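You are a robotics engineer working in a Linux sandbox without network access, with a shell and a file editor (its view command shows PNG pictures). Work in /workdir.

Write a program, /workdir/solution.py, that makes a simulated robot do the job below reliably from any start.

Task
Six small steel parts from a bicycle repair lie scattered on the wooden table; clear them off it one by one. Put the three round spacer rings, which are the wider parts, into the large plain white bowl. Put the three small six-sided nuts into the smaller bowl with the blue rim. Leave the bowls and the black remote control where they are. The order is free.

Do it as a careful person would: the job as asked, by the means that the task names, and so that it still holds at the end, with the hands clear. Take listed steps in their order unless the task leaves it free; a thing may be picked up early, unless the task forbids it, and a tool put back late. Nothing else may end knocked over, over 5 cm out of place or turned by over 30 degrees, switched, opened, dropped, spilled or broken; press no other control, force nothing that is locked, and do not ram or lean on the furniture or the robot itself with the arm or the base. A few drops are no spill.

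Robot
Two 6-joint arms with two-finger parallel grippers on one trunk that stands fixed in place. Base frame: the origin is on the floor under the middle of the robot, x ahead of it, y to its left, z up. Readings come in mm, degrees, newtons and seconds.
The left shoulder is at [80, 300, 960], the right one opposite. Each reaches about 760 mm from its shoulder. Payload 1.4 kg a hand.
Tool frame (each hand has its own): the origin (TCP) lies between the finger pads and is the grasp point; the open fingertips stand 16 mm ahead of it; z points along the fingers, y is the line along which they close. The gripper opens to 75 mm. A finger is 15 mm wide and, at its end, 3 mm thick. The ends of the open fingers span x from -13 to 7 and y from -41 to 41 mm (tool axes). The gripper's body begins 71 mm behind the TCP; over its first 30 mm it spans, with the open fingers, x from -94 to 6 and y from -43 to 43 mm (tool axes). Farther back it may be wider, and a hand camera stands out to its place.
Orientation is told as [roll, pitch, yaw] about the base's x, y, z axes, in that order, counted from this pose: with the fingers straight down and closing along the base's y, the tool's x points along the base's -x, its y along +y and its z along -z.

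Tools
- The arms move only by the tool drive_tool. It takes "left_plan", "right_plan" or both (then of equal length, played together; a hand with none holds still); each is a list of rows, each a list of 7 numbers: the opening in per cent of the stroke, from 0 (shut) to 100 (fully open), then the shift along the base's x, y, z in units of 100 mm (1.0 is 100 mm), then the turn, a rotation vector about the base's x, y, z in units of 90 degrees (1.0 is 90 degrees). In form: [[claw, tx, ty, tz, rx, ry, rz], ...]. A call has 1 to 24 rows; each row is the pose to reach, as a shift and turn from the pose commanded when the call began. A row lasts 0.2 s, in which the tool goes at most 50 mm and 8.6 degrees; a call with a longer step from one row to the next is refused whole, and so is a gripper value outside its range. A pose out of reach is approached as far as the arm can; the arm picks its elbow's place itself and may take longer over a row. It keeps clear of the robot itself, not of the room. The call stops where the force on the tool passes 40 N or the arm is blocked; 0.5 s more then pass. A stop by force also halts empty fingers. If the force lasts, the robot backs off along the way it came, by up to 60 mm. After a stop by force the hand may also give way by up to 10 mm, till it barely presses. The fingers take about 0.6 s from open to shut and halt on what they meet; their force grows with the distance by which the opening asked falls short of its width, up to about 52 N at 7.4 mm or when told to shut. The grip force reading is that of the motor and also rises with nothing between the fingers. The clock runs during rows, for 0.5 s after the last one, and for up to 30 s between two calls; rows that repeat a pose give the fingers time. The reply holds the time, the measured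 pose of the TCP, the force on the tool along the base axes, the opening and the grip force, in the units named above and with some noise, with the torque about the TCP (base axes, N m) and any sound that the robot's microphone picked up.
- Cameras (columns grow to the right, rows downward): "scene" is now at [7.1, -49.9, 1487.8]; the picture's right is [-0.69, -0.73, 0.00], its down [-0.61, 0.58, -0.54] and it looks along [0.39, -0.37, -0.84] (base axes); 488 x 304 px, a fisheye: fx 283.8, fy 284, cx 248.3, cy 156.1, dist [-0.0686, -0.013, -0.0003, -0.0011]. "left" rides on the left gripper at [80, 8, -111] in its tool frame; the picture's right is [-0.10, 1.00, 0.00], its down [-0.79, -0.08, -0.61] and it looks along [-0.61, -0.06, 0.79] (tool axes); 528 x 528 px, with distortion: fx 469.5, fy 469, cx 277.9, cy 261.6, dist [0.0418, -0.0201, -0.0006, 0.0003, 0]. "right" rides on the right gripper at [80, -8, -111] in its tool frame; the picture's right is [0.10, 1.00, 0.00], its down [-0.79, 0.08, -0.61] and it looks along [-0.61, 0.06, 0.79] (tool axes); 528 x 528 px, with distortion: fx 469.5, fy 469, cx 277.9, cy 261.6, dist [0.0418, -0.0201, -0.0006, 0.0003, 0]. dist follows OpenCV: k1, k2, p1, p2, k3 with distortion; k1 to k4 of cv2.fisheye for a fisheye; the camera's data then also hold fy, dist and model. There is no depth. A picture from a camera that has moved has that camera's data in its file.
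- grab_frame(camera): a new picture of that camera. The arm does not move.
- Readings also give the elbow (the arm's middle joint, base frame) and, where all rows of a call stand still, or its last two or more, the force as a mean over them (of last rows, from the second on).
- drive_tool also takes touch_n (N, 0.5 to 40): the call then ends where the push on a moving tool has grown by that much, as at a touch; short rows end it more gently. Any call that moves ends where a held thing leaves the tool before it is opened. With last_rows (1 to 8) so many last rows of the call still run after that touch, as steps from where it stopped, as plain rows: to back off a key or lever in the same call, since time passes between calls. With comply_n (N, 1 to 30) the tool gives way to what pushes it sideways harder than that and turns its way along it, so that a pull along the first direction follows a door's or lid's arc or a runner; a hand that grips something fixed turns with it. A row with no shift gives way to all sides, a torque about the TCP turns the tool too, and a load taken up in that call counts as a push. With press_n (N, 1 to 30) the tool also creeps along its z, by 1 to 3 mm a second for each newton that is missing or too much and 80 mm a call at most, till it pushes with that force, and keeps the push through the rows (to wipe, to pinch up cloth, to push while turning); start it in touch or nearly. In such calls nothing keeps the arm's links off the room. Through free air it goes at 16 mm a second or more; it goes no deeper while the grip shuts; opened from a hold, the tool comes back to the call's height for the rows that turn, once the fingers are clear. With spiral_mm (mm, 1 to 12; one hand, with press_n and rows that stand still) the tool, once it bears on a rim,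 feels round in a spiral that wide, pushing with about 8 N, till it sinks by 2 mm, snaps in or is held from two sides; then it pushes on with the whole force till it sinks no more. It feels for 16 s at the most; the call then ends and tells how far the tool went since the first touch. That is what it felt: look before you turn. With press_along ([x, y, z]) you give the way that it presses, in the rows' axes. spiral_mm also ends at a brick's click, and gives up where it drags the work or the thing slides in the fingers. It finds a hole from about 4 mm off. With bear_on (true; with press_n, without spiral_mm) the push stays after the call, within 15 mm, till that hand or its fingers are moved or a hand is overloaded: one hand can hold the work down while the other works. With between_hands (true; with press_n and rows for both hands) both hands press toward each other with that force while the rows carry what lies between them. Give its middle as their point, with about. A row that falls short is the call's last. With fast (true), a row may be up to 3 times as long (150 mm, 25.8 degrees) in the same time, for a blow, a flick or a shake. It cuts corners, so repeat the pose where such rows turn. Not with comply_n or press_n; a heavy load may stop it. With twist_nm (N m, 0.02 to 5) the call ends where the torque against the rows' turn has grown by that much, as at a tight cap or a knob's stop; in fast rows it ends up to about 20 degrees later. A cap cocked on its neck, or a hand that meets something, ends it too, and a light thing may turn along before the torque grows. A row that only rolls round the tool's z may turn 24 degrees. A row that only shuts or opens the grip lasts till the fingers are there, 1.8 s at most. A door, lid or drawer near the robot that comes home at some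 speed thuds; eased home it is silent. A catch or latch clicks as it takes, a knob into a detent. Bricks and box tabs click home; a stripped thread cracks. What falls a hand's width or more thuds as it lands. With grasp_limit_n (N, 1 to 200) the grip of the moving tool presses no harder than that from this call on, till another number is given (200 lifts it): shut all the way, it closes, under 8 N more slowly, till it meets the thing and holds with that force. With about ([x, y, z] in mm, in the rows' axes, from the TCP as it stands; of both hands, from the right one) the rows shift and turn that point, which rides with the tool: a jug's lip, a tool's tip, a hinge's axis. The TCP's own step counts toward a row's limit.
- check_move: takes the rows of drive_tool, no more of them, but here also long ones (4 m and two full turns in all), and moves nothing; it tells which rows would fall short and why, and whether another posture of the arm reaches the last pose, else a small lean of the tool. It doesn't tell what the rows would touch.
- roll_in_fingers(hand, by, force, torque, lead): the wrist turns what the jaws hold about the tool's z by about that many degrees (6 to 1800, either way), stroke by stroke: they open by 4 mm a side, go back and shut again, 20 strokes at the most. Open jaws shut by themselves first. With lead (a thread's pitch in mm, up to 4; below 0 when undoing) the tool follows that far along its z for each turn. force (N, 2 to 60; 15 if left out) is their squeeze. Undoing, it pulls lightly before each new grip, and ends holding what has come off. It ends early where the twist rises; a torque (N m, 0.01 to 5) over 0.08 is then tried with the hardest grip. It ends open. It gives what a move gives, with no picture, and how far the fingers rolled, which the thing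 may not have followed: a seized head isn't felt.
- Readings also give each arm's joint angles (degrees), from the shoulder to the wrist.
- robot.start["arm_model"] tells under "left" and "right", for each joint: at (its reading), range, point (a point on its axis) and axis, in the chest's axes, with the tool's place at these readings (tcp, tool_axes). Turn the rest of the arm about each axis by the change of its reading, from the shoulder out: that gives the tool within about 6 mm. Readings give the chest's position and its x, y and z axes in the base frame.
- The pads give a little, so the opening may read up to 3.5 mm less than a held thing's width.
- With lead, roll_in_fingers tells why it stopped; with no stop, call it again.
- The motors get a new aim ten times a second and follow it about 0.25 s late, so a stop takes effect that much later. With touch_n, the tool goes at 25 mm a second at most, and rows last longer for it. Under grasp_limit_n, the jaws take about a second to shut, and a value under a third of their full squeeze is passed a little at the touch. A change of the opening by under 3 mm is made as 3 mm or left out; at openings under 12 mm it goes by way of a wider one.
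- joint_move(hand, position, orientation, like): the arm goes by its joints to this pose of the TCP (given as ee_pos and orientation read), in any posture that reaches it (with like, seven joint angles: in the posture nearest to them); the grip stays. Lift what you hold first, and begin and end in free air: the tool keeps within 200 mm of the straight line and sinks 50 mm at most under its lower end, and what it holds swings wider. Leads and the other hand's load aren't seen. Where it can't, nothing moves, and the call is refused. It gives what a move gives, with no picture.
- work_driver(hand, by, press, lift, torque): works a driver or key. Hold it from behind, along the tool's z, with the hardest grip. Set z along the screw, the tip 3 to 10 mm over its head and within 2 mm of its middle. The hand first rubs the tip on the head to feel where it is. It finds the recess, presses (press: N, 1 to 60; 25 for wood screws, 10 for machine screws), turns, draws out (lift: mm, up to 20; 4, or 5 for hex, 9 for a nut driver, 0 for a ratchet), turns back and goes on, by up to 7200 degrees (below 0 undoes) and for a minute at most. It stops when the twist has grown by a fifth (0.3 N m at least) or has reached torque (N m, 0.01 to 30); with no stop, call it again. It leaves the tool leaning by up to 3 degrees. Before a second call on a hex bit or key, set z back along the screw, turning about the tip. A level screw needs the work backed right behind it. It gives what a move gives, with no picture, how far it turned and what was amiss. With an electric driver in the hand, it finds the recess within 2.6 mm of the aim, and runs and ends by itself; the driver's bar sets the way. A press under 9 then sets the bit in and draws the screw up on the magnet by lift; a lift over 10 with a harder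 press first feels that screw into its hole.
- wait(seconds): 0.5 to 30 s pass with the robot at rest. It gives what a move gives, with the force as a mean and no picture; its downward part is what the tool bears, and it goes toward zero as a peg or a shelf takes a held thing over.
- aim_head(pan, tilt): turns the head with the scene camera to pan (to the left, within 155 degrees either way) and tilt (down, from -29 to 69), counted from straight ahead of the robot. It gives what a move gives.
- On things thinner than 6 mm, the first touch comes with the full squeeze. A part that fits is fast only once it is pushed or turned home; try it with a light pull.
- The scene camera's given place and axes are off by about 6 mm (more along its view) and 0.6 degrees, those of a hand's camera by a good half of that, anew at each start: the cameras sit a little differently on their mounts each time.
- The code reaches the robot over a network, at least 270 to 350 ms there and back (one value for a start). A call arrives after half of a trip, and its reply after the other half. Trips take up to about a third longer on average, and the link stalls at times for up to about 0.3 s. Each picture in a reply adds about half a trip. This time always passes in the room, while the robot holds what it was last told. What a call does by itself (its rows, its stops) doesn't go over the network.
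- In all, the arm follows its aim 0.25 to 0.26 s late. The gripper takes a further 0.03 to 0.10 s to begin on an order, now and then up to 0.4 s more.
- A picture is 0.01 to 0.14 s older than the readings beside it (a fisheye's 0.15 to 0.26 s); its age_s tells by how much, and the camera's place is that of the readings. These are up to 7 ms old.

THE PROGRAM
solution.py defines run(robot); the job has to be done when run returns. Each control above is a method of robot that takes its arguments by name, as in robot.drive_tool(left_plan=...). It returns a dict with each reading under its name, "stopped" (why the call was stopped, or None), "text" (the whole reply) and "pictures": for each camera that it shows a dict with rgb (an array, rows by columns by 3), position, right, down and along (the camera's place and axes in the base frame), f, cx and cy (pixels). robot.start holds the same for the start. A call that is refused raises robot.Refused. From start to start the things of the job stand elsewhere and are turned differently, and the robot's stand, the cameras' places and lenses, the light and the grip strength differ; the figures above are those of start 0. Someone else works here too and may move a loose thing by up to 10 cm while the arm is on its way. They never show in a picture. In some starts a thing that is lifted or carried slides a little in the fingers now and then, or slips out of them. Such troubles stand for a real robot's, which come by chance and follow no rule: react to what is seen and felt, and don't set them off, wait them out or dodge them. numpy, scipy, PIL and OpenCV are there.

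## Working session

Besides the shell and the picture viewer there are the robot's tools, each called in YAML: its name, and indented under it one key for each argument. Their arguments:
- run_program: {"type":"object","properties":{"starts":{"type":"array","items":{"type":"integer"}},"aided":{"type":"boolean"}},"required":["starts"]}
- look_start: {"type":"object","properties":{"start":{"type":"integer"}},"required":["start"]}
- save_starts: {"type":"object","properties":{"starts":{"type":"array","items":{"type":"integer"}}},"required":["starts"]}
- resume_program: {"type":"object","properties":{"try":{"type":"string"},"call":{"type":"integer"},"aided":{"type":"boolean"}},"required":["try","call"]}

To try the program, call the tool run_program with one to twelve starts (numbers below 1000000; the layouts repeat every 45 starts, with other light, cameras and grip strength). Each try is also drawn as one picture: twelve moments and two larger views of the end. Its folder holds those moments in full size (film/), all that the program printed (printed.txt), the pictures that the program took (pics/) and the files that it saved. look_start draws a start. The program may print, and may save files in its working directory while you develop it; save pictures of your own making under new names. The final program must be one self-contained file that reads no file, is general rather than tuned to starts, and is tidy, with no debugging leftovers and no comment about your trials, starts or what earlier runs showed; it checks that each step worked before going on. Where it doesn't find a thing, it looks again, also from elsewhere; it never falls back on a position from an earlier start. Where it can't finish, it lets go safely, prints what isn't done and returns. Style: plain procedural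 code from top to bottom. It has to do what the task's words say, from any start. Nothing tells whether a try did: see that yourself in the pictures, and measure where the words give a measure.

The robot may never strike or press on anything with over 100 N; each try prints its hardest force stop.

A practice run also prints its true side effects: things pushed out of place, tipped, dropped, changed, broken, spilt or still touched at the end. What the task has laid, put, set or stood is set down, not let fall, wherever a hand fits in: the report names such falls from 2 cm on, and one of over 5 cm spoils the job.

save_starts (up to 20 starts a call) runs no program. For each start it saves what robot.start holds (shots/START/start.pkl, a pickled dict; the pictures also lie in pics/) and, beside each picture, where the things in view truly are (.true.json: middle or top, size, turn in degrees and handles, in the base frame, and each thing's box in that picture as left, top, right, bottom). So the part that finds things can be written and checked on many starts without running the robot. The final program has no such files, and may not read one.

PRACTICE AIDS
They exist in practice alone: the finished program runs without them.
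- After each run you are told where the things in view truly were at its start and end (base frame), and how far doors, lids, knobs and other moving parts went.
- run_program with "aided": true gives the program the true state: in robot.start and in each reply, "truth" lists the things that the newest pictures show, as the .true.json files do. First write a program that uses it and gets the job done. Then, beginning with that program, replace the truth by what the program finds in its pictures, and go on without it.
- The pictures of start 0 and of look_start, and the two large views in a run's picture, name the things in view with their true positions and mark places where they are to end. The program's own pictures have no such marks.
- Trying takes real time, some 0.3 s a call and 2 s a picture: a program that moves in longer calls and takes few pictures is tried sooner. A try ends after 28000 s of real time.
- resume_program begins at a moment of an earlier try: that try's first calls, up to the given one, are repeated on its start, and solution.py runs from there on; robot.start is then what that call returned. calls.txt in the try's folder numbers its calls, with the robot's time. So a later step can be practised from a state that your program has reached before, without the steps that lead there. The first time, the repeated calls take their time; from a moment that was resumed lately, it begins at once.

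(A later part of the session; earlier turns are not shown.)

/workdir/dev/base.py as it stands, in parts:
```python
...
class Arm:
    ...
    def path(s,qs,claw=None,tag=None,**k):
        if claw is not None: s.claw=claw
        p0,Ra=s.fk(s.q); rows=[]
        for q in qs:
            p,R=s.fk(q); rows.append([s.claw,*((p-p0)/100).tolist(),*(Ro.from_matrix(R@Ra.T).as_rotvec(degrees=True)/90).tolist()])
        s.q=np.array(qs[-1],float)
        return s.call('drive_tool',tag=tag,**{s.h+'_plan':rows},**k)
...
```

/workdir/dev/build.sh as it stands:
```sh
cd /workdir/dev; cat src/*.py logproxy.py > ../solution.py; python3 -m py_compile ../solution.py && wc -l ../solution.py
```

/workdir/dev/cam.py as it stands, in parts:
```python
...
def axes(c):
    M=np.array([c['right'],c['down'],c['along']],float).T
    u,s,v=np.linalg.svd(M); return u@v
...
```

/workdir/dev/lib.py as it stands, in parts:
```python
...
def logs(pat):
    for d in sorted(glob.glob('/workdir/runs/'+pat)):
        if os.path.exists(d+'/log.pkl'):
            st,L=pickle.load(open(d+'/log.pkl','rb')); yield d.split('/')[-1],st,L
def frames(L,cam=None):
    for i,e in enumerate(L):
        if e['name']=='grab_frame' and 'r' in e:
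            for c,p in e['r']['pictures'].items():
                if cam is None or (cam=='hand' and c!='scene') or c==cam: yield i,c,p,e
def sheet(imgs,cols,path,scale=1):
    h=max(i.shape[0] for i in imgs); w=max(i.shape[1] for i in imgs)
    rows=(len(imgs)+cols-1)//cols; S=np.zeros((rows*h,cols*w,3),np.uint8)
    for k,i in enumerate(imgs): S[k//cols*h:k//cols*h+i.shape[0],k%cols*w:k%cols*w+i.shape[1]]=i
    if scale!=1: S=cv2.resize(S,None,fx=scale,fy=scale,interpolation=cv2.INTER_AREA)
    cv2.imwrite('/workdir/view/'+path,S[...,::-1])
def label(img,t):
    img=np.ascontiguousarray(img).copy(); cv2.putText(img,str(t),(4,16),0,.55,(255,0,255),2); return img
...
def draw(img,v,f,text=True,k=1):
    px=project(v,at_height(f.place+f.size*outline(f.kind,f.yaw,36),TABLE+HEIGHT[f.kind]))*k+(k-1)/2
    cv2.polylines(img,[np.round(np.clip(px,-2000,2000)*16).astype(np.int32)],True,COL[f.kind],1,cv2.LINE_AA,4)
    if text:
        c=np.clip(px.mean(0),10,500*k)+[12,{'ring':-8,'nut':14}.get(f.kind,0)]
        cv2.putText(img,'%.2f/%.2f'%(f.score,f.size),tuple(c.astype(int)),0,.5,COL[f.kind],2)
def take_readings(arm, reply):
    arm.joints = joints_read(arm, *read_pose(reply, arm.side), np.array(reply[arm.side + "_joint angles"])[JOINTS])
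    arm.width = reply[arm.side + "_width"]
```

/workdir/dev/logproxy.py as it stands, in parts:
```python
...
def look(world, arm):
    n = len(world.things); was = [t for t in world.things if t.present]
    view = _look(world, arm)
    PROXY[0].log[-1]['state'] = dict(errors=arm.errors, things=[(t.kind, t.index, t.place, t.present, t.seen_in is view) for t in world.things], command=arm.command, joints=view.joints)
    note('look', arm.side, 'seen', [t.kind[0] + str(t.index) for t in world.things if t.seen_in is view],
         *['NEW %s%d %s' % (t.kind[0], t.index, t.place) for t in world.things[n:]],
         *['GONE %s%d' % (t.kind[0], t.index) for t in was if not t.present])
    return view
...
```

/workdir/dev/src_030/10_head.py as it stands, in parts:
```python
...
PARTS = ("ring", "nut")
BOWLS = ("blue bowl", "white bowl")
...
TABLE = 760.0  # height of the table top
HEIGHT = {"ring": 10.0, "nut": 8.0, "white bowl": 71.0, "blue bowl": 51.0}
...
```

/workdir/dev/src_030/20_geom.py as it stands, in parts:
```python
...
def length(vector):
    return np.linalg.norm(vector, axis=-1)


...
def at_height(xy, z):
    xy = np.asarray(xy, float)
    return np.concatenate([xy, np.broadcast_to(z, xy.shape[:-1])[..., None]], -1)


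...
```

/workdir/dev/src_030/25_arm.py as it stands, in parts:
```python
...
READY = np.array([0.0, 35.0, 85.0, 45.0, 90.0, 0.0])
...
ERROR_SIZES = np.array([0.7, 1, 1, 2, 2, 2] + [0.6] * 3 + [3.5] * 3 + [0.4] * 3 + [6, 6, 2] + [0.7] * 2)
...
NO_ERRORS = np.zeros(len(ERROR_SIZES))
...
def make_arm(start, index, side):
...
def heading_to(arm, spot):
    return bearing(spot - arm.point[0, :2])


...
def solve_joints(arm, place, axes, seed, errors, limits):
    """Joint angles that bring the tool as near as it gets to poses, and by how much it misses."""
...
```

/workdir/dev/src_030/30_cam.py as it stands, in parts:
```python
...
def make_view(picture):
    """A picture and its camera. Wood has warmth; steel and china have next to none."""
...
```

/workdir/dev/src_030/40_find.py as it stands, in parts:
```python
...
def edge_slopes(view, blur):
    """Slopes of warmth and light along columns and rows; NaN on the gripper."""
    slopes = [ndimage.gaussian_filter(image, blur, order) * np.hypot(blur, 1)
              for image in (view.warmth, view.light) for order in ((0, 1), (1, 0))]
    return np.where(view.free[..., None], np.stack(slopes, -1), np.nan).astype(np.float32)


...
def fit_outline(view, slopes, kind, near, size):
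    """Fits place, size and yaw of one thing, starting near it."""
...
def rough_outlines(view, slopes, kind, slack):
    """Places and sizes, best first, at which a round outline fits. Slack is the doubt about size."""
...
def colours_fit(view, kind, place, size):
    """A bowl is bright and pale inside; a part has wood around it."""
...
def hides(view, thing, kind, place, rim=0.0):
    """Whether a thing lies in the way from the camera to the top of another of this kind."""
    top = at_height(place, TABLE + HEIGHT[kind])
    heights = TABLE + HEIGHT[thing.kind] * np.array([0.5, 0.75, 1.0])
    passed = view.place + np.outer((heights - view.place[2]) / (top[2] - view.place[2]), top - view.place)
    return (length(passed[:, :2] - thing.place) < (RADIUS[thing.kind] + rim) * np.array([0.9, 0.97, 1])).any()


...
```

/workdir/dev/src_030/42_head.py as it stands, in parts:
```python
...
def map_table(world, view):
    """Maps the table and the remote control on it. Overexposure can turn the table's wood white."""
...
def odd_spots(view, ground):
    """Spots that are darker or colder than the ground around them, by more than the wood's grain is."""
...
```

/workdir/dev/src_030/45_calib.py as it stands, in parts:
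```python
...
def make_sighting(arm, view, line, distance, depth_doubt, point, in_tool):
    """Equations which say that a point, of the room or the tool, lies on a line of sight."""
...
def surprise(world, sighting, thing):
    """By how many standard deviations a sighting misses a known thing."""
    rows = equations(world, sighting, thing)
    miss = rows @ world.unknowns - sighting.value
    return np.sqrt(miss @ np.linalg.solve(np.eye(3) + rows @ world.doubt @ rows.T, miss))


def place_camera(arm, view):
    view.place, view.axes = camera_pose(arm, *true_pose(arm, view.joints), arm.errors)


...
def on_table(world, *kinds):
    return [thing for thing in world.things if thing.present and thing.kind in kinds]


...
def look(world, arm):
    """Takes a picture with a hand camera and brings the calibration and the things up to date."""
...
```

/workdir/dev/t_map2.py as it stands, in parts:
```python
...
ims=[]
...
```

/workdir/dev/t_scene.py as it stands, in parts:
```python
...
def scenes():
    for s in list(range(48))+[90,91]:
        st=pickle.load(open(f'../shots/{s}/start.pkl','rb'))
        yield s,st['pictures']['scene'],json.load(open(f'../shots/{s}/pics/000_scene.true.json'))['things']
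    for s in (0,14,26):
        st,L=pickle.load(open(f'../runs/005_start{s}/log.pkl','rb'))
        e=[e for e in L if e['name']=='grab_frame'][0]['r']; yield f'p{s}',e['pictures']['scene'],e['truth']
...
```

```bash
cd /workdir; sh dev/build.sh; cat dev/t_over.py; cat dev/t_replay.py; cat dev/lib.py
```

```text
1206 ../solution.py
"""t_over.py RUN calls : pictures with the logged things drawn through the logged calibration, and all raw fits."""
from lib import *
pat=sys.argv[1]; ids=[int(a) for a in sys.argv[2:]]
for name,st,L in logs(pat):
    arms={s:make_arm(st,i,s) for i,s in enumerate(('right','left'))}; ims=[]
    for i in ids:
        e=L[i-1]; (c,p),=e['r']['pictures'].items(); s=e['state']; a=arms[c]; a.errors=s['errors']
        v=make_view(p); v.joints=s['joints']; place_camera(a,v); img=np.ascontiguousarray(p['rgb']).copy()
        for k,idx,pl,present,seen in s['things']:
            if present or idx==s['things'][-1][1]:
                px=project(v,at_height(pl,TABLE+HEIGHT[k]))
                if (px>0).all() and (px<528).all(): cv2.putText(img,k[0]+str(idx),tuple((px+[14,-8]).astype(int)),0,.5,(0,0,255) if seen else (255,0,0),1); cv2.drawMarker(img,tuple(px.astype(int)),(0,0,255),0,6)
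        coarse,fine=edge_slopes(v,1.8),edge_slopes(v,1.0)
        print(i,c,'cam',v.place,'err',s['errors'])
        for k in PARTS:
            for pl,sz in rough_outlines(v,coarse,k,0.06)[:6]:
                f=fit_outline(v,fine,k,pl,sz)
                if f.score>0.55: print('   ',k,f.place,'size %.2f score %.2f share %.2f'%(f.size,f.score,f.share),'col',colours_fit(v,k,pl,sz),'dist %.0f'%length(at_height(f.place,TABLE)-v.place))
        ims.append(label(img,'%d %s'%(i,c)))
    sheet(ims,min(len(ims),3),'show.png',0.9)
from lib import *
import lib
from t_find import alltruth
from multiprocessing import Pool
lib.is_table=lambda w,p: True
def replay(a):
    n,st,L=a; T=alltruth(st,L); out=[]; ims=[]
    arms=[make_arm(st,i,s) for i,s in enumerate(('right','left'))]
    w=Record(robot=Record(),arms=arms,things=[],sightings=[])
    FT=lib.find_things; F=[]
    def ft(view,*a):
        r=FT(view,*a); v=Record(**vars(view)); F.extend((v,f) for f in r); return r
    lib.find_things=ft; t0=time.time(); k=0; allf=[]
    for i,c,p,e in frames(L,'hand'):
        arm=arms[c=='left']; take_readings(arm,e['last']); w.robot.grab_frame=lambda camera:e['r']; F.clear()
        n0=len(w.things); view=look(w,arm); k+=1
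        img=label(p['rgb'],n[4:]+c+str(i))
        for v,f in F: draw(img,v,f); allf.append(f)
        gone=[t for t in w.things if not t.present and not hasattr(t,'told')]
        for t in gone: t.told=1
        odd=[t for t in w.things[n0:] if min([length(t.place-x['centre'][:2]) for x in T if NAME[x['name']]==t.kind]+[99])>25]
        if gone or odd:
            ims.append(img); out.append(f'   {i} {c} gone {[(t.kind,t.place) for t in gone]} odd {[(t.kind,t.place) for t in odd]}')
    lib.find_things=FT
    E=[t.place-min((np.array(x['centre'][:2]) for x in T if NAME[x['name']]==t.kind),key=lambda c:length(c-t.place),default=np.array([0,0])) for t in w.things if t.present]
    E=np.array([e for e in E if length(e)<25])
    res=np.array([equations(w,s,s.thing)@w.unknowns-s.value for s in w.sightings]); tip=np.array([s.thing is None for s in w.sightings])
    out.insert(0,f"{n} {(time.time()-t0)/k:.1f}s things {sum(t.present for t in w.things)}/{len(w.things)} bias {E.mean(0)} spread {E.std(0)} res {np.percentile(length(res[~tip]),[50,90,100])} tips {tip.sum()}/{2*k} {np.percentile(length(res[tip]),[50,100])}")
    return out,ims,allf
if __name__=='__main__':
    R=Pool(2).map(replay,[x for p in sys.argv[1:] for x in logs(p)],1)
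    for o,_,_ in R: print('\n'.join(o))
    ims=[i for r in R for i in r[1]]; pickle.dump(ims,open('/tmp/ims.pkl','wb'))
    if ims: sheet(ims[:12],4,'a.png',.72)
    for kind in RADIUS:
        S=[f for r in R for f in r[2] if f.kind==kind]
        print(kind,len(S),np.percentile([f.score for f in S],[0,5,25,50]).round(2).tolist(),np.percentile([f.size for f in S],[5,25,50,75,95]).round(3).tolist())
import glob,pickle,json,sys,os,time
exec(compile(''.join(open(f).read() for f in sorted(glob.glob('/workdir/dev/src/*.py'))),'/tmp/all.py','exec'))
open('/tmp/all.py','w').write(''.join(open(f).read() for f in sorted(glob.glob('/workdir/dev/src/*.py'))))
np.set_printoptions(precision=1,suppress=True,linewidth=200)
NAME={'stem spacer':'ring','axle nut':'nut','cereal bowl':'white bowl','prep bowl':'blue bowl','television remote':'remote'}
def logs(pat):
    for d in sorted(glob.glob('/workdir/runs/'+pat)):
        if os.path.exists(d+'/log.pkl'):
            st,L=pickle.load(open(d+'/log.pkl','rb')); yield d.split('/')[-1],st,L
def frames(L,cam=None):
    for i,e in enumerate(L):
        if e['name']=='grab_frame' and 'r' in e:
            for c,p in e['r']['pictures'].items():
                if cam is None or (cam=='hand' and c!='scene') or c==cam: yield i,c,p,e
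def sheet(imgs,cols,path,scale=1):
    h=max(i.shape[0] for i in imgs); w=max(i.shape[1] for i in imgs)
    rows=(len(imgs)+cols-1)//cols; S=np.zeros((rows*h,cols*w,3),np.uint8)
    for k,i in enumerate(imgs): S[k//cols*h:k//cols*h+i.shape[0],k%cols*w:k%cols*w+i.shape[1]]=i
    if scale!=1: S=cv2.resize(S,None,fx=scale,fy=scale,interpolation=cv2.INTER_AREA)
    cv2.imwrite('/workdir/view/'+path,S[...,::-1])
def label(img,t):
    img=np.ascontiguousarray(img).copy(); cv2.putText(img,str(t),(4,16),0,.55,(255,0,255),2); return img
COL={'ring':(0,200,0),'nut':(255,0,0),'white bowl':(0,200,255),'blue bowl':(255,0,255)}
def draw(img,v,f,text=True,k=1):
    px=project(v,at_height(f.place+f.size*outline(f.kind,f.yaw,36),TABLE+HEIGHT[f.kind]))*k+(k-1)/2
    cv2.polylines(img,[np.round(np.clip(px,-2000,2000)*16).astype(np.int32)],True,COL[f.kind],1,cv2.LINE_AA,4)
    if text:
        c=np.clip(px.mean(0),10,500*k)+[12,{'ring':-8,'nut':14}.get(f.kind,0)]
        cv2.putText(img,'%.2f/%.2f'%(f.score,f.size),tuple(c.astype(int)),0,.5,COL[f.kind],2)
def take_readings(arm, reply):
    arm.joints = joints_read(arm, *read_pose(reply, arm.side), np.array(reply[arm.side + "_joint angles"])[JOINTS])
    arm.width = reply[arm.side + "_width"]
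```

run_program:
  starts: [3016,3019]

```text
start 3016: the program ran to its end; ended at 436 s after 238 calls; force stops 0; side effects: none; picture: runs/035_start3016/film.png
truly, at the start (base frame, mm): stem spacer middle [498.0, 211.0, 765.0], turned -26.0 degrees; cereal bowl middle [673.0, 3.0, 796.0], turned -74.0 degrees; stem spacer middle [510.0, -80.0, 765.0], turned 74.0 degrees; stem spacer middle [429.0, -181.0, 765.0], turned -81.0 degrees; prep bowl middle [570.0, -233.0, 786.0], turned 0.0 degrees; axle nut middle [485.0, -142.0, 764.0], turned -7.0 degrees
truly, at the end (base frame, mm): cereal bowl middle [672.0, 3.0, 796.0], turned -74.0 degrees; stem spacer middle [674.0, 5.0, 782.0], turned 99.0 degrees; axle nut middle [568.0, -243.0, 775.0], turned -170.0 degrees; prep bowl middle [570.0, -233.0, 786.0], turned 0.0 degrees; axle nut middle [581.0, -231.0, 771.0], turned -18.0 degrees; axle nut middle [569.0, -216.0, 775.0], turned -81.0 degrees
truly, parts that move: remote channel button slides from 0 (shut) to 4 (open) mm: -0 at the start, -0 to -0 on the way, -0 at the end; remote power button slides from 0 (shut) to 4 (open) mm: -0 at the start, -0 to -0 on the way, -0 at the end
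The rings are in the white bowl.
The nuts are in the blue bowl.

start 3019: the program ran to its end; ended at 755 s after 472 calls; force stops 0; side effects: none; picture: runs/035_start3019/film.png
truly, at the start (base frame, mm): stem spacer middle [445.0, 349.0, 765.0], turned 153.0 degrees; cereal bowl middle [601.0, 224.0, 796.0], turned 158.0 degrees; stem spacer middle [441.0, 224.0, 765.0], turned 177.0 degrees; stem spacer middle [450.0, 135.0, 765.0], turned -136.0 degrees; axle nut middle [659.0, -85.0, 764.0], turned -67.0 degrees; prep bowl middle [609.0, 38.0, 786.0], turned -107.0 degrees; axle nut middle [473.0, -38.0, 764.0], turned 66.0 degrees; axle nut middle [608.0, -103.0, 764.0], turned 101.0 degrees
truly, at the end (base frame, mm): stem spacer middle [445.0, 349.0, 765.0], turned 153.0 degrees; cereal bowl middle [601.0, 224.0, 796.0], turned 158.0 degrees; stem spacer middle [441.0, 224.0, 765.0], turned 177.0 degrees; stem spacer middle [450.0, 135.0, 765.0], turned -136.0 degrees; axle nut middle [659.0, -85.0, 764.0], turned -67.0 degrees; prep bowl middle [609.0, 38.0, 786.0], turned -107.0 degrees; axle nut middle [619.0, 35.0, 771.0], turned 70.0 degrees; axle nut middle [603.0, 39.0, 776.0], turned 131.0 degrees
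truly, parts that move: remote power button slides from 0 (shut) to 4 (open) mm: -0 at the start, -0 to -0 on the way, -0 at the end; remote channel button slides from 0 (shut) to 4 (open) mm: -0 at the start, -0 to -0 on the way, -0 at the end
Not done: of the rings, 3 still lie on the table and 0 could not be found.
Not done: of the nuts, 1 still lie on the table and 0 could not be found.
```

```bash
cd /workdir/runs; grep -vE "look (left|right) seen \[[^]]*\]$" 035_start3019/notes.txt | cut -c1-170 | head -70
```

```text
   5 overview [[438.0, 224.0], [448.0, 130.0], [458.0, 358.0], [482.0, -38.0], [564.0, 192.0], [590.0, 38.0], [618.0, -102.0], [668.0, -84.0]]
   8 look right seen ['n0', 'n1', 'n2'] NEW n0 [621.2 -83.5] NEW n1 [673.  -61.1] NEW n2 [476.1 -29. ]
  18 look left seen ['r3', 'r4'] NEW r3 [435.  224.6] NEW r4 [444.3 134.9]
  21 look left seen ['r3', 'r4', 'r5'] NEW r5 [455.7 353.2]
  27 look left seen ['w6', 'n7'] NEW w6 [608.8 218.8] NEW n7 [ 678.5 -103. ]
  30 look left seen ['n7', 'b8', 'n9', 'n10'] NEW b8 [626.8  42.6] NEW n9 [493.1 -42.2] NEW n10 [ 634.6 -103.8] GONE n0
  37 look right seen ['b11'] NEW b11 [600.4  37.5] GONE b8
  41 look left seen ['n7', 'n10', 'b12'] NEW b12 [635.9  57. ] GONE n1 GONE b11
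  44 look left seen ['n9'] GONE n2
  48 overview [[438.0, 224.0], [448.0, 130.0], [458.0, 358.0], [482.0, -38.0], [564.0, 192.0], [590.0, 38.0], [618.0, -102.0], [668.0, -84.0]]
  51 look right seen ['b13'] NEW b13 [606.4  43.2] GONE b12
  55 look left seen ['n7', 'n10', 'b14'] NEW b14 [634.4  59.6] GONE b13
  61 look left seen ['n7', 'n10'] GONE n9
  61 pick left nut 9 [500.5 -21.9] FAILED present False width 45.1 elbow 46.5
  67 overview [[438.0, 224.0], [448.0, 130.0], [458.0, 358.0], [516.0, 52.0], [564.0, 192.0], [590.0, 38.0], [618.0, -102.0], [668.0, -84.0]]
  70 look left seen ['n10', 'b14', 'n15'] NEW n15 [531.6  71.4]
  74 look right seen ['w6', 'n10', 'b16'] NEW b16 [596.3  40. ] GONE b14
  78 look left seen ['n7', 'n10', 'b17'] NEW b17 [630.8  62.7] GONE b16
  99 pick left nut 15 [529.3  69.8] OK present True width 21.1 elbow 68.0 cost 4.5 open 46.0 head -26 tilt 20
 110 release OK 16.7 head -23 tilt 36 [632.7  62.9 788.3]
 137 pick left nut 10 [636.2 -84.5] OK present True width 20.4 elbow 45.4 cost 26.5 open 46.0 head -33 tilt 54
 148 release OK 23.8 head -23 tilt 40 [627.4  61.  796.2]
 153 look right seen ['n18'] NEW n18 [646.7 -86.5] GONE n7
 157 overview [[438.0, 224.0], [448.0, 130.0], [458.0, 356.0], [566.0, 190.0], [592.0, 36.0], [640.0, 38.0], [668.0, -84.0]]
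 160 look right seen ['w19'] NEW w19 [593.7 240.2] GONE w6
 163 look right seen ['w19', 'b20'] NEW b20 [595.   42.7] GONE b17
 167 look left seen ['b21', 'w22'] NEW b21 [632.2  57.6] NEW w22 [618.3 245.2] GONE w19 GONE b20
 170 look left seen ['b21', 'n23'] NEW n23 [686.6 -64.6] GONE n18
 174 look right seen ['n24'] NEW n24 [645.1 -86.3] GONE n23
 178 overview [[438.0, 224.0], [448.0, 130.0], [458.0, 358.0], [566.0, 190.0], [592.0, 36.0], [640.0, 38.0], [668.0, -84.0]]
 181 look right seen ['w25'] NEW w25 [588.8 228.3] GONE w22
 184 look right seen ['b26'] NEW b26 [591.5  40. ] GONE b21
 188 look left seen ['w27'] NEW w27 [619.7 243.6] GONE w25
 191 look left seen ['b28', 'n29'] NEW b28 [631.4  56.6] NEW n29 [687.6 -66.6] GONE n24 GONE b26
 195 look right seen ['b30', 'n31'] NEW b30 [597.3  35.9] NEW n31 [642.8 -90. ] GONE b28 GONE n29
 199 overview [[438.0, 224.0], [448.0, 130.0], [458.0, 358.0], [564.0, 192.0], [592.0, 36.0], [640.0, 38.0], [668.0, -84.0]]
 202 look right seen ['w32'] NEW w32 [599.6 233.6] GONE w27
 209 look left seen ['b33', 'w34'] NEW b33 [632.2  51.8] NEW w34 [619.2 239.7] GONE b30 GONE w32
 212 look left seen ['b33', 'n35'] NEW n35 [687.9 -72.5] GONE n31
 216 look right seen ['n36'] NEW n36 [643.3 -89.8] GONE n35
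 220 overview [[438.0, 224.0], [448.0, 130.0], [458.0, 358.0], [564.0, 192.0], [592.0, 36.0], [640.0, 38.0], [668.0, -84.0]]
 223 look right seen ['w37'] NEW w37 [589.9 224.1] GONE w34
 226 look right seen ['w37', 'b38'] NEW b38 [593.4  39. ] GONE b33
 230 look left seen ['b39', 'w40'] NEW b39 [633.7  53.1] NEW w40 [619.3 240.4] GONE w37 GONE b38
 233 look left seen ['b39', 'n41'] NEW n41 [688.7 -70. ] GONE n36
 237 look right seen ['n42'] NEW n42 [641.7 -90.2] GONE n41
 241 overview [[438.0, 226.0], [448.0, 130.0], [458.0, 356.0], [566.0, 190.0], [592.0, 36.0], [640.0, 38.0], [668.0, -84.0]]
 244 look right seen ['w43'] NEW w43 [590.4 225.3] GONE w40
 247 look right seen ['w43', 'b44'] NEW b44 [591.2  36.2] GONE b39
 251 look left seen ['w45'] NEW w45 [619.4 239.6] GONE w43
 254 look left seen ['b46', 'n47'] NEW b46 [632.1  52.8] NEW n47 [689.  -70.6] GONE n42 GONE b44
 258 look right seen ['b48', 'n49'] NEW b48 [595.7  36.1] NEW n49 [641.  -89.6] GONE b46 GONE n47
 262 overview [[438.0, 226.0], [448.0, 130.0], [458.0, 358.0], [564.0, 192.0], [592.0, 36.0], [640.0, 38.0], [668.0, -84.0]]
 265 look right seen ['w50'] NEW w50 [588.7 223.5] GONE w45
 272 look left seen ['b51', 'w52'] NEW b51 [633.9  53.2] NEW w52 [619.9 241.2] GONE b48 GONE w50
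 275 look left seen ['b51', 'n53'] NEW n53 [689.6 -70.3] GONE n49
 279 look right seen ['n54'] NEW n54 [645.5 -90.1] GONE n53
 283 overview [[438.0, 224.0], [448.0, 130.0], [458.0, 358.0], [564.0, 192.0], [592.0, 36.0], [640.0, 38.0], [668.0, -84.0]]
 286 look right seen ['w55'] NEW w55 [588.4 224.6] GONE w52
 289 look right seen ['w55', 'b56'] NEW b56 [594.1  39.3] GONE b51
 293 look left seen ['b57', 'w58'] NEW b57 [634.9  54.6] NEW w58 [619.8 242. ] GONE w55 GONE b56
 296 look left seen ['b57', 'n59'] NEW n59 [690.7 -69. ] GONE n54
 300 look right seen ['n60'] NEW n60 [643.8 -88.7] GONE n59
 304 overview [[438.0, 224.0], [448.0, 130.0], [458.0, 358.0], [566.0, 190.0], [592.0, 36.0], [640.0, 38.0], [668.0, -84.0]]
 307 look right seen ['w61'] NEW w61 [588.7 225. ] GONE w58
 310 look right seen ['w61', 'b62'] NEW b62 [593.1  37.3] GONE b57
 314 look left seen ['w63'] NEW w63 [620.1 241.3] GONE w61
 317 look left seen ['b64', 'n65'] NEW b64 [633.2  54.9] NEW n65 [690.6 -68.3] GONE n60 GONE b62
 321 look right seen ['b66', 'n67'] NEW b66 [596.6  36.2] NEW n67 [643.4 -88.6] GONE b64 GONE n65
 325 overview [[438.0, 224.0], [448.0, 130.0], [458.0, 358.0], [564.0, 192.0], [592.0, 36.0], [640.0, 38.0], [668.0, -84.0]]
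```

```bash
cd /workdir/dev; export OMP_NUM_THREADS=1 OPENBLAS_NUM_THREADS=1; cat > t_link.py <<'E'
"""Replays the hand pictures of a run and prints the associations' surprises."""
from lib import *
import lib
lib.is_table=lambda w,p: True
lib.rest=lambda w,a: None
(n,st,L),=logs(sys.argv[1]); upto=int(sys.argv[2])
arms=[make_arm(st,i,s) for i,s in enumerate(('right','left'))]
w=Record(robot=Record(),arms=arms,things=[],sightings=[],delivered=[])
NT=lib.note_things
def nt(world,arm,view,fits):
    for fit in fits:
        top=at_height(fit.place,TABLE+HEIGHT[fit.kind]); seen=(top-view.place)@view.axes/fit.size
        s=make_sighting(arm,view,seen/length(seen),length(seen),(0.05 if fit.kind in PARTS else 0.012)/fit.share**2,top,False)
        o=sorted((round(float(surprise(world,s,t)),1),t.kind[0]+str(t.index),''.join(x[0] for x in t.seen_by)) for t in on_table(world,fit.kind))
        print('    ',fit.kind,fit.place,'size %.3f sc %.2f sh %.2f d %.0f'%(fit.size,fit.score,fit.share,length(seen)),o[:2])
    NT(world,arm,view,fits)
lib.note_things=nt
for i,c,p,e in frames(L,'hand'):
    if i>=upto: break
    arm=arms[c=='left']; take_readings(arm,e['last']); arm.opening=1 if arm.width>35 else 0; w.robot.grab_frame=lambda camera:e['r']
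    k=len(w.sightings); print(i+1,c,arm.joints); view=look(w,arm)
    print('     tips',sum(s.thing is None for s in w.sightings[k:]),'err/sigma',arm.errors/ERROR_SIZES)
print([(s.arm.side[0],s.thing.kind[0]+str(s.thing.index) if s.thing else 't',round(float(s.trust),2)) for s in w.sightings if s.trust<0.7])
E
python3 t_link.py 035_start3019 45
```

```text
8 right [35.4 39.2 54.4 77.3 95.3 32.5]
     nut [637.6 -83.2] size 1.049 sc 1.17 sh 1.00 d 416 []
     nut [692.7 -60.2] size 1.046 sc 1.14 sh 1.00 d 457 []
     nut [486.2 -27.2] size 1.007 sc 0.92 sh 1.00 d 336 []
     tips 1 err/sigma [ 0.   0.3  0.2  0.2 -0.2  0.   0.2  0.1  0.   0.1  1.5  0.6 -0.4  0.2 -0.2 -0.   0.  -0.   0.   0.1]
11 right [ 29.8  43.3  54.4  72.2  85.7 -31.7]
     nut [475.4 -29.4] size 1.007 sc 1.19 sh 1.00 d 298 [(0.4, 'n2', 'r'), (17.6, 'n1', 'r')]
     nut [620.6 -80.2] size 1.036 sc 1.03 sh 1.00 d 331 [(1.0, 'n0', 'r'), (10.1, 'n1', 'r')]
     tips 2 err/sigma [ 0.1  0.4  0.3  0.4 -0.3  0.3  0.3  0.1  0.   0.5  1.5  0.1 -1.3 -0.1 -0.2 -0.   0.   0.   0.2  0.5]
14 right [31.7 24.8 88.6 45.4 90.8 -1.1]
     ring [433.5 143.5] size 0.990 sc 0.96 sh 0.76 d 382 []
     nut [471.  -26.3] size 1.024 sc 1.13 sh 1.00 d 284 [(1.5, 'n2', 'r'), (38.6, 'n1', 'r')]
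     tips 1 err/sigma [ 0.1  0.3  0.5  0.4 -0.5  0.   0.1  0.2  0.   0.5  1.5  0.1 -1.4 -0.3 -0.2 -0.   0.   0.   0.1  0.3]
18 left [ 11.8  27.6  72.1  80.   90.  -29.3]
     ring [429.5 228.3] size 0.951 sc 1.22 sh 1.00 d 346 []
     ring [438.4 140.7] size 0.946 sc 1.20 sh 1.00 d 383 []
     nut [607.1  69.8] size 0.878 sc 0.72 sh 1.00 d 532 [(4.5, 'n1', 'r'), (5.7, 'n0', 'r')]
     tips 2 err/sigma [ 0.  -0.5 -0.3  0.  -0.1  0.  -0.2 -0.1  0.   0.7 -0.5  0.1  0.2  0.1 -0.  -0.  -0.   0.2  0.2  0.1]
21 left [ 9.5 30.3 77.5 72.2 90.  27.8]
     ring [440.7 349.4] size 0.984 sc 1.22 sh 1.00 d 335 [(22.2, 'r3', 'l'), (28.6, 'r4', 'l')]
     ring [447.3 133.2] size 0.986 sc 1.21 sh 1.00 d 307 [(1.3, 'r4', 'l'), (41.2, 'r3', 'l')]
     ring [437.6 223.6] size 0.977 sc 1.09 sh 1.00 d 300 [(1.2, 'r3', 'l'), (16.9, 'r4', 'l')]
     tips 1 err/sigma [ 0.  -0.6 -0.5 -0.8  0.2 -0.4 -0.2 -0.1 -0.   0.7 -0.6  0.2 -0.4 -0.1 -0.2 -0.  -0.   0.2  0.2  0.1]
24 left [ 10.7   2.1 119.2  41.6  89.5   0.8]
     ring [459.9 350.3] size 1.010 sc 1.21 sh 0.79 d 310 [(1.5, 'r5', 'l'), (46.3, 'r3', 'l')]
     ring [459.9 133.1] size 0.963 sc 1.21 sh 1.00 d 344 [(1.6, 'r4', 'l'), (33.9, 'r3', 'l')]
     ring [453.1 222.8] size 0.989 sc 1.15 sh 1.00 d 305 [(2.1, 'r3', 'l'), (30.9, 'r5', 'l')]
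     tips 2 err/sigma [-0.5 -0.3 -0.2 -0.9 -0.6  0.3 -0.1 -0.   0.   0.7 -0.8  0.1 -0.7  0.  -0.4 -0.  -0.   0.1  0.1  0.1]
27 left [11.9 36.5 65.1 65.3 90.6 -0.5]
     blue bowl [620.   30.9] size 1.003 sc 1.42 sh 0.48 d 373 []
     white bowl [606.6 220.9] size 0.993 sc 1.23 sh 0.92 d 291 []
     nut [675.1 -95.2] size 0.894 sc 0.91 sh 1.00 d 566 [(3.2, 'n1', 'r'), (4.5, 'n0', 'r')]
     tips 2 err/sigma [-0.5 -0.5 -0.1 -1.  -0.7  0.3 -0.4 -0.   0.   0.7 -0.8  0.  -0.8  0.1 -0.5 -0.  -0.   0.1 -0.1 -0.1]
30 left [26.8 39.1 64.9 52.8 91.2 -0.7]
     blue bowl [618.6  35.1] size 0.996 sc 1.39 sh 1.00 d 304 []
     nut [674.3 -92.4] size 0.947 sc 1.09 sh 1.00 d 447 [(2.2, 'n7', 'l'), (2.5, 'n1', 'r')]
     nut [484.  -47.8] size 1.018 sc 1.07 sh 0.94 d 300 [(1.9, 'n2', 'r'), (9.3, 'n0', 'r')]
     nut [ 623.4 -112.6] size 0.952 sc 1.03 sh 1.00 d 425 [(2.5, 'n0', 'r'), (3.4, 'n1', 'r')]
     tips 2 err/sigma [-0.6 -0.4 -0.1 -1.2  0.1  0.8 -0.6 -0.   0.   0.7 -0.8  0.2 -0.6 -0.3 -0.4 -0.  -0.   0.  -0.3  0.2]
34 right [43.6 46.1 62.1 19.8 91.5  0.1]
     white bowl [633.6 263.7] size 1.023 sc 0.64 sh 1.00 d 333 [(2.5, 'w6', 'l')]
     tips 1 err/sigma [-0.1  0.1  0.6  0.9 -0.3 -0.1  0.1  0.2  0.1  0.5  1.4  0.  -1.6 -0.1 -0.3 -0.7 -0.9  0.1  0.5  0.1]
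37 right [31.7 48.1 47.7 45.9 91.   0.1]
     blue bowl [600.2  37.4] size 0.994 sc 1.23 sh 0.72 d 272 [(8.8, 'b8', 'l')]
     white bowl [572.  219.4] size 1.015 sc 1.16 sh 0.52 d 360 [(10.4, 'w6', 'lr')]
     tips 1 err/sigma [-0.1  0.1  0.6  0.9 -0.3 -0.1  0.1  0.2  0.1  0.5  1.4  0.  -1.7 -0.1 -0.3 -0.7 -0.9  0.1  0.4  0.1]
41 left [28.2 42.  53.7 62.1 89.6 -1.4]
     blue bowl [636.   57.7] size 1.013 sc 1.42 sh 1.00 d 317 [(8.7, 'b11', 'r')]
     nut [694.8 -64.8] size 0.921 sc 1.02 sh 1.00 d 469 [(1.8, 'n7', 'l'), (5.9, 'n1', 'r')]
     nut [644.3 -86.6] size 0.934 sc 0.96 sh 1.00 d 442 [(1.5, 'n10', 'l'), (2.5, 'n1', 'r')]
     tips 2 err/sigma [-1.6 -0.4  0.  -1.4  0.3  0.8 -0.6  0.1  0.   0.8 -0.7  0.2 -0.3 -0.5 -0.3  0.7  1.   0.  -0.2  0.3]
44 left [42.7 41.3 63.1 63.9 89.8 -1.1]
     nut [501.3 -24.8] size 1.013 sc 1.13 sh 1.00 d 300 [(1.7, 'n9', 'l'), (8.6, 'n2', 'r')]
     tips 2 err/sigma [-1.6 -0.4 -0.1 -1.4  0.4  0.4 -0.4  0.3  0.3  0.8 -0.6  0.2 -0.1 -0.6 -0.2  0.7  1.  -0.  -0.3  0.3]
[('l', 'n7', 0.54)]
```

```bash
cd /workdir/dev; export OMP_NUM_THREADS=1 OPENBLAS_NUM_THREADS=1; cat > t_bowlfit.py <<'E'
"""t_bowlfit.py RUN calls: all candidate fits of the bowls, drawn with the calibration of the previous look."""
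from lib import *
(n,st,L),=logs(sys.argv[1]); ims=[]
arms={s:make_arm(st,i,s) for i,s in enumerate(('right','left'))}
for i in map(int,sys.argv[2:]):
    e=L[i-1]; (c,p),=e['r']['pictures'].items(); a=arms[c]
    a.errors=[x['state']['errors'] for x in L[:i-1] if 'state' in x and c in x['r']['pictures']][-1]
    v=make_view(p); v.joints=e['state']['joints']; place_camera(a,v); img=np.ascontiguousarray(p['rgb']).copy(); raw=img.copy()
    coarse,fine=edge_slopes(v,3.0),edge_slopes(v,1.0); print(i,c,v.place)
    for k in BOWLS:
        for pl,sz in rough_outlines(v,coarse,k,0.06)[:5]:
            f=fit_outline(v,fine,k,pl,sz); col=colours_fit(v,k,pl,sz)
            print('  ',k,pl,'->',f.place,'size %.3f score %.2f share %.2f'%(f.size,f.score,f.share),col)
            if col and f.score>0.45: draw(img,v,f)
    ims+=[label(raw,i),img]
sheet([i[:330] for i in ims],2,'show.png',1)
E
python3 t_bowlfit.py 035_start3019 34
```

```text
34 right [410.1  30.  938.1]
   blue bowl [534.3 192.9] -> [533.8 193.2] size 1.019 score 0.37 share 0.47 False
   blue bowl [534.7 198.1] -> [535.2 197.8] size 0.934 score 0.37 share 0.49 False
   blue bowl [536.8 196.5] -> [535.2 197.8] size 0.942 score 0.37 share 0.49 False
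   blue bowl [507.  236.1] -> [503.4 237.9] size 1.032 score 0.31 share 0.45 False
   blue bowl [507.  236.1] -> [504.5 238.1] size 1.015 score 0.31 share 0.46 False
   white bowl [622.3 258.8] -> [633.5 263.7] size 1.025 score 0.64 share 1.00 True
   white bowl [637.8 263.6] -> [636.7 265. ] size 0.997 score 0.60 share 1.00 True
   white bowl [637.8 263.6] -> [636.8 265. ] size 0.996 score 0.60 share 1.00 True
   white bowl [598.2 248.4] -> [598.9 247.8] size 1.003 score 0.53 share 1.00 True
   white bowl [535.9 325.3] -> [537.3 320.2] size 0.966 score 0.28 share 0.70 True
```

View /workdir/view/show.png

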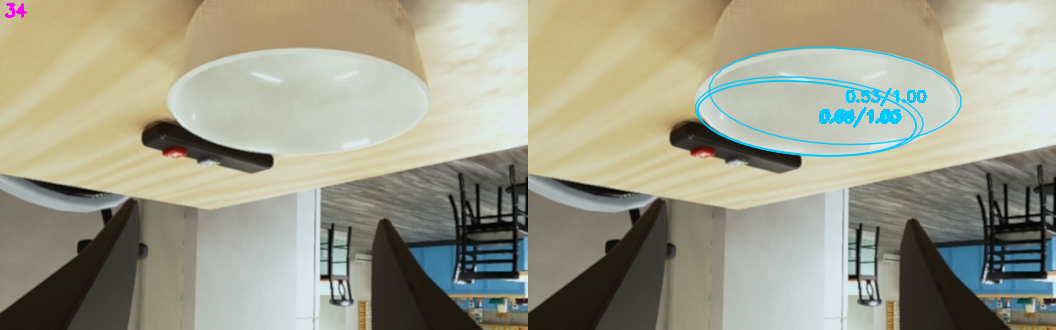

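```bash
cd /workdir/dev; export OMP_NUM_THREADS=1 OPENBLAS_NUM_THREADS=1; cat > t_pics.py <<'E'
"""t_pics.py RUN LOGRUN: replays the perception on the saved pictures of a run without a log."""
from lib import *
import lib
lib.rest=lambda w,a: None
def pics(run):
    for f in sorted(glob.glob('/workdir/runs/%s/pics/*.png'%run),key=lambda f:int(os.path.basename(f).split('_')[0])):
        n,c=os.path.basename(f)[:-4].split('_'); p=json.load(open(f[:-3]+'json')); p['rgb']=cv2.imread(f)[...,::-1]
        yield int(n),c,p
def replay(run,st,show=True):
    arms=[make_arm(st,i,s) for i,s in enumerate(('right','left'))]
    w=Record(robot=Record(),arms=arms,things=[],sightings=[],delivered=[]); V={}
    for n,c,p in pics(run):
        if n==0: continue
        if c=='scene':
            v=make_view(p); g=map_table(w,v)
            if show: print(n,'overview',[x.astype(int).tolist() for x in odd_spots(v,g)])
            continue
        arm=arms[c=='left']; v=make_view(p); axes=v.axes@arm.camera_axes.T; place=v.place-axes@arm.camera_place
        arm.joints=solve_joints(arm,place,axes,READY+heading_to(arm,place[:2])*arm.axis[0,2]*np.eye(6)[0],NO_ERRORS,arm.limits)[0]
        arm.width=74.6 if place[2]>TABLE+135 else 10; arm.opening=75
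        w.robot.grab_frame=lambda camera:{'pictures':{c:p}}
        k=len(w.things); was=[t for t in w.things if t.present]; view=look(w,arm); V[n]=(view,p,arm.errors,[Record(**vars(t)) for t in w.things])
        line='%d %s z%.0f %s'%(n,c[0],place[2],[t.kind[0]+str(t.index) for t in w.things if t.seen_in is view])
        extra=' '.join(['NEW %s%d %s'%(t.kind[0],t.index,t.place.round()) for t in w.things[k:]]+['GONE %s%d'%(t.kind[0],t.index) for t in was if not t.present])
        if show and (extra or len(sys.argv)>3): print(line,extra)
    return w,V
if __name__=='__main__':
    (n,st,L),=logs(sys.argv[2]); w,V=replay(sys.argv[1],st); pickle.dump(V,open('/tmp/V_%s.pkl'%sys.argv[1],'wb'))
E
python3 t_pics.py 034_start3019 035_start3019 > /tmp/a.txt & python3 t_pics.py 034_start3016 035_start3016 > /tmp/b.txt; wait; head -32 /tmp/a.txt | cut -c1-150; echo ======; cut -c1-150 /tmp/b.txt | head -40
```

```text
6 overview [[438, 224], [448, 130], [458, 358], [482, -38], [564, 192], [590, 38], [618, -102], [668, -84]]
9 r z962 ['n0', 'n1', 'n2'] NEW n0 [619. -83.] NEW n1 [671. -61.] NEW n2 [475. -29.]
22 l z972 ['r3', 'r4'] NEW r3 [435. 225.] NEW r4 [445. 135.]
25 l z929 ['r3', 'r4', 'r5'] NEW r5 [460. 352.]
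33 l z937 ['w6', 'n7'] NEW w6 [610. 222.] NEW n7 [679. -95.]
36 l z926 ['n7', 'b8', 'n9'] NEW b8 [628.  44.] NEW n9 [ 636. -102.] GONE n0
45 r z954 ['b10'] NEW b10 [599.  38.] GONE b8
50 l z951 ['n7', 'n9', 'b11'] NEW b11 [636.  57.] GONE n1 GONE b10
54 l z910 ['n12'] NEW n12 [501. -25.] GONE n2
59 overview [[438, 224], [448, 130], [458, 358], [482, -38], [564, 192], [590, 38], [618, -102], [668, -84]]
62 r z943 ['b13', 'w14'] NEW b13 [600.  46.] NEW w14 [578. 247.] GONE w6 GONE b11
67 l z982 ['w15'] NEW w15 [618. 249.] GONE w14
71 l z943 ['n7', 'n9', 'b16'] NEW b16 [633.  61.] GONE b13
118 r z936 ['n9', 'b17', 'n18'] NEW b17 [589.  38.] NEW n18 [ 593. -104.] GONE n7 GONE b16
149 r z916 ['b17', 'n18'] GONE n9 GONE n12
156 r z807 ['n19'] NEW n19 [583. -33.] GONE n18
162 overview [[438, 224], [448, 130], [458, 358], [566, 190], [592, 34], [606, -36]]
165 r z956 ['w20'] NEW w20 [597. 232.] GONE w15
173 l z987 ['b21', 'w22'] NEW b21 [637.  58.] NEW w22 [621. 245.] GONE b17 GONE w20
176 l z947 ['b21'] GONE n19
269 overview [[566, 190], [592, 36], [606, -36], [618, 228]]
272 r z940 ['b23', 'n24'] NEW b23 [594.  40.] NEW n24 [582. -34.] GONE b21
275 r z944 ['w25'] NEW w25 [590. 230.] GONE w22
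282 l z983 ['b26', 'w27'] NEW b26 [636.  63.] NEW w27 [619. 249.] GONE b23 GONE w25
285 l z956 ['b26', 'n28'] NEW n28 [628. -12.] GONE n24
290 r z950 ['b29', 'n30'] NEW b29 [594.  40.] NEW n30 [582. -34.] GONE b26 GONE n28
294 overview [[564, 192], [592, 36], [606, -36], [618, 228]]
297 r z959 ['w31'] NEW w31 [584. 226.] GONE w27
300 r z941 ['b29', 'w31'] GONE r4
304 l z986 ['w32'] NEW w32 [619. 250.] GONE w31
307 l z948 ['b33', 'n34'] NEW b33 [634.  63.] NEW n34 [629. -12.] GONE b29 GONE n30
312 r z933 ['b35', 'n36'] NEW b35 [593.  40.] NEW n36 [582. -34.] GONE b33 GONE n34
======
6 overview [[410, -184], [470, -144], [474, 198], [484, -88], [522, -330], [524, -232], [568, -300], [598, -16], [646, -250]]
9 r z970 ['r0', 'n1'] NEW r0 [ 439. -178.] NEW n1 [ 496. -138.]
13 r z933 ['r0', 'n1', 'r2'] NEW r2 [497. -76.]
17 r z916 ['r0', 'n1', 'r2', 'n3'] NEW n3 [ 525. -332.]
22 l z968 ['r4'] NEW r4 [497. 210.]
34 r z955 ['n1', 'r2', 'n3', 'b5', 'n6'] NEW b5 [ 563. -241.] NEW n6 [ 653. -258.]
38 r z924 ['w7'] NEW w7 [670.  -3.]
146 r z929 ['r0', 'r2'] GONE n1
202 overview [[484, -88], [556, -236], [572, -300], [592, 14], [684, 14]]
216 l z921 ['b5'] GONE n3
220 r z931 ['r2', 'w7', 'r8'] NEW r8 [598.  19.]
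250 l z939 ['w7'] GONE r8
254 overview [[556, -236], [572, -300], [590, 14], [662, -2]]
309 r z987 ['b5'] GONE r0
321 r z983 ['w7', 'r9'] NEW r9 [597.  20.] GONE r2
325 l z937 ['w7'] GONE r9
330 overview [[556, -236], [570, -300], [590, 14], [662, -2]]
416 l z988 [] GONE r4
442 overview [[556, -236], [570, -300], [590, 14], [662, -2]]
```

```bash
cd /workdir/dev; export OMP_NUM_THREADS=1; grep -B1 -A1 "held thing left" ../runs/*/notes.txt | grep -v "^--" | sed 's/..\/runs\///; s/\/notes.txt//' | cut -c1-150 | head -30; ls ../runs/034_start3016/pics | grep png | sort -n | sed -n '38,52p' | tr '\n' ' '; echo; sed -n '160,182p' ../runs/034_start3016/calls.txt | tr '\n' ';'; cat > /tmp/s.py <<'E'
from lib import *
V=pickle.load(open('/tmp/V_034_start3016.pkl','rb')); ks=sorted(V); ims=[]
for n in [k for k in ks if 180<k<202][-2:]+[220,250,321,325]:
    v,p,e,T=V[n]; img=label(p['rgb'],'%d'%n); ims.append(img[:400])
    print(n,v.place)
    if n>210:
        fine=edge_slopes(v,1.0); f=fit_outline(v,fine,'ring',np.array([598.,20]),1.0); b=[t for t in T if t.kind=='white bowl'][-1]
        print('  ',f.place,'%.2f %.2f %.2f'%(f.size,f.score,f.share),colours_fit(v,'ring',f.place,1),hides(v,b,'ring',f.place,3),b.place)
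sheet(ims,3,'show.png',0.75)
E
PYTHONPATH=. python3 /tmp/s.py
```

```text
012_start25-  57 width 20.2
012_start25:  58 STOPPED drive_tool stopped in row 1 (right hand): the held thing left the tool; the commanded pose is now the measured one
012_start25-  58 LOST nut [ 636.7 -246.6  781.8]
028_start2038- 215 pick left ring 5 [553.   84.9] OK present True width 28.8 elbow 59.2 cost 4.0 open 58.0 head -24 tilt 20
028_start2038: 216 STOPPED drive_tool stopped in row 13 (left hand): the held thing left the tool; the commanded pose is now the measured one
028_start2038- 216 BRING FAILED ring width 0.0 [606.  161.6 903. ]
029_start2063- 131 pick right ring 3 [417.8 -42.4] OK present True width 29.0 elbow 83.5 cost 1.0 open 58.0 head 36 tilt 10
029_start2063: 132 STOPPED drive_tool stopped in row 10 (right hand): the held thing left the tool; the commanded pose is now the measured one
029_start2063- 132 BRING FAILED ring width 17.3 [463.3 -67.1 880.9]
193_left.png 202_scene.png 205_right.png 208_right.png 212_left.png 216_left.png 220_right.png 223_right.png 227_right.png 231_right.png 235_right.png 250_left.png 254_scene.png 257_right.png 260_right.png 
160 299.2 s drive_tool;161 305.9 s drive_tool;162 307.1 s drive_tool;163 308.4 s aim_head;164 311.1 s drive_tool;165 312.7 s joint_move;166 314.0 s wait;167 314.3 s grab_frame;168 316.4 s joint_move;169 318.0 s wait;170 318.3 s grab_frame;171 320.3 s joint_move;172 322.0 s wait;173 322.3 s grab_frame;174 324.7 s joint_move;175 326.4 s joint_move;176 328.0 s wait;177 328.4 s grab_frame;178 330.1 s joint_move;179 331.7 s wait;180 332.0 s grab_frame;181 336.3 s joint_move;182 338.0 s joint_move;Traceback (most recent call last):
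  File "/tmp/s.py", line 1, in <module>
    from lib import *
  File "/workdir/dev/lib.py", line 2, in <module>
    exec(compile(''.join(open(f).read() for f in sorted(glob.glob('/workdir/dev/src/*.py'))),'/tmp/all.py','exec'))
    ~~~~^^^^^^^^^^^^^^^^^^^^^^^^^^^^^^^^^^^^^^^^^^^^^^^^^^^^^^^^^^^^^^^^^^^^^^^^^^^^^^^^^^^^^^^^^^^^^^^^^^^^^^^^^^^
  File "/tmp/all.py", line 9, in <module>
    import cv2
ModuleNotFoundError: No module named 'cv2'
```

View /workdir/view/show.png

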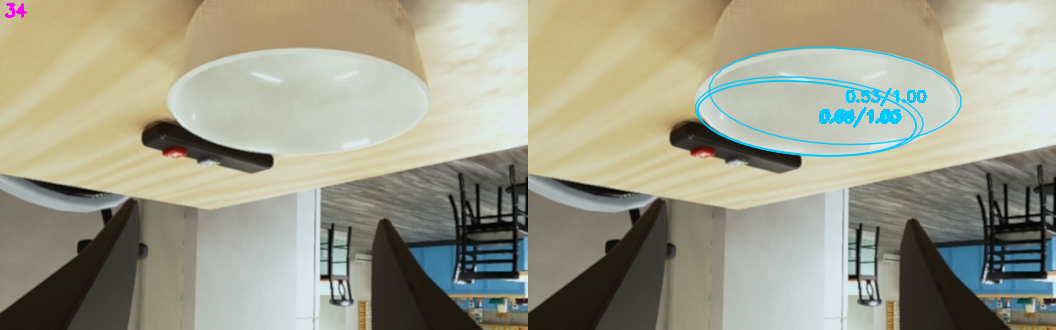

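```bash
cd /workdir/dev; export OMP_NUM_THREADS=1; cp /tmp/s.py s.py; python3 s.py
```

```text
186 [398.2 239.3 894.4]
193 [398.1 239.7 875.6]
220 [ 426.8 -212.1 1027. ]
   [598.2  18.9] 1.00 1.21 1.00 True False [672.8   0.2]
250 [ 354.2   19.4 1007.9]
   [598.7  20.1] 1.00 1.29 1.00 False False [671.7   0.2]
321 [ 277.9  -95.6 1099.2]
   [596.9  20.3] 1.02 1.25 1.00 False False [670.6   0.7]
325 [ 475.6  228.4 1007.3]
   [597.6  19.1] 0.99 1.21 1.00 False False [670.5   0.7]
```

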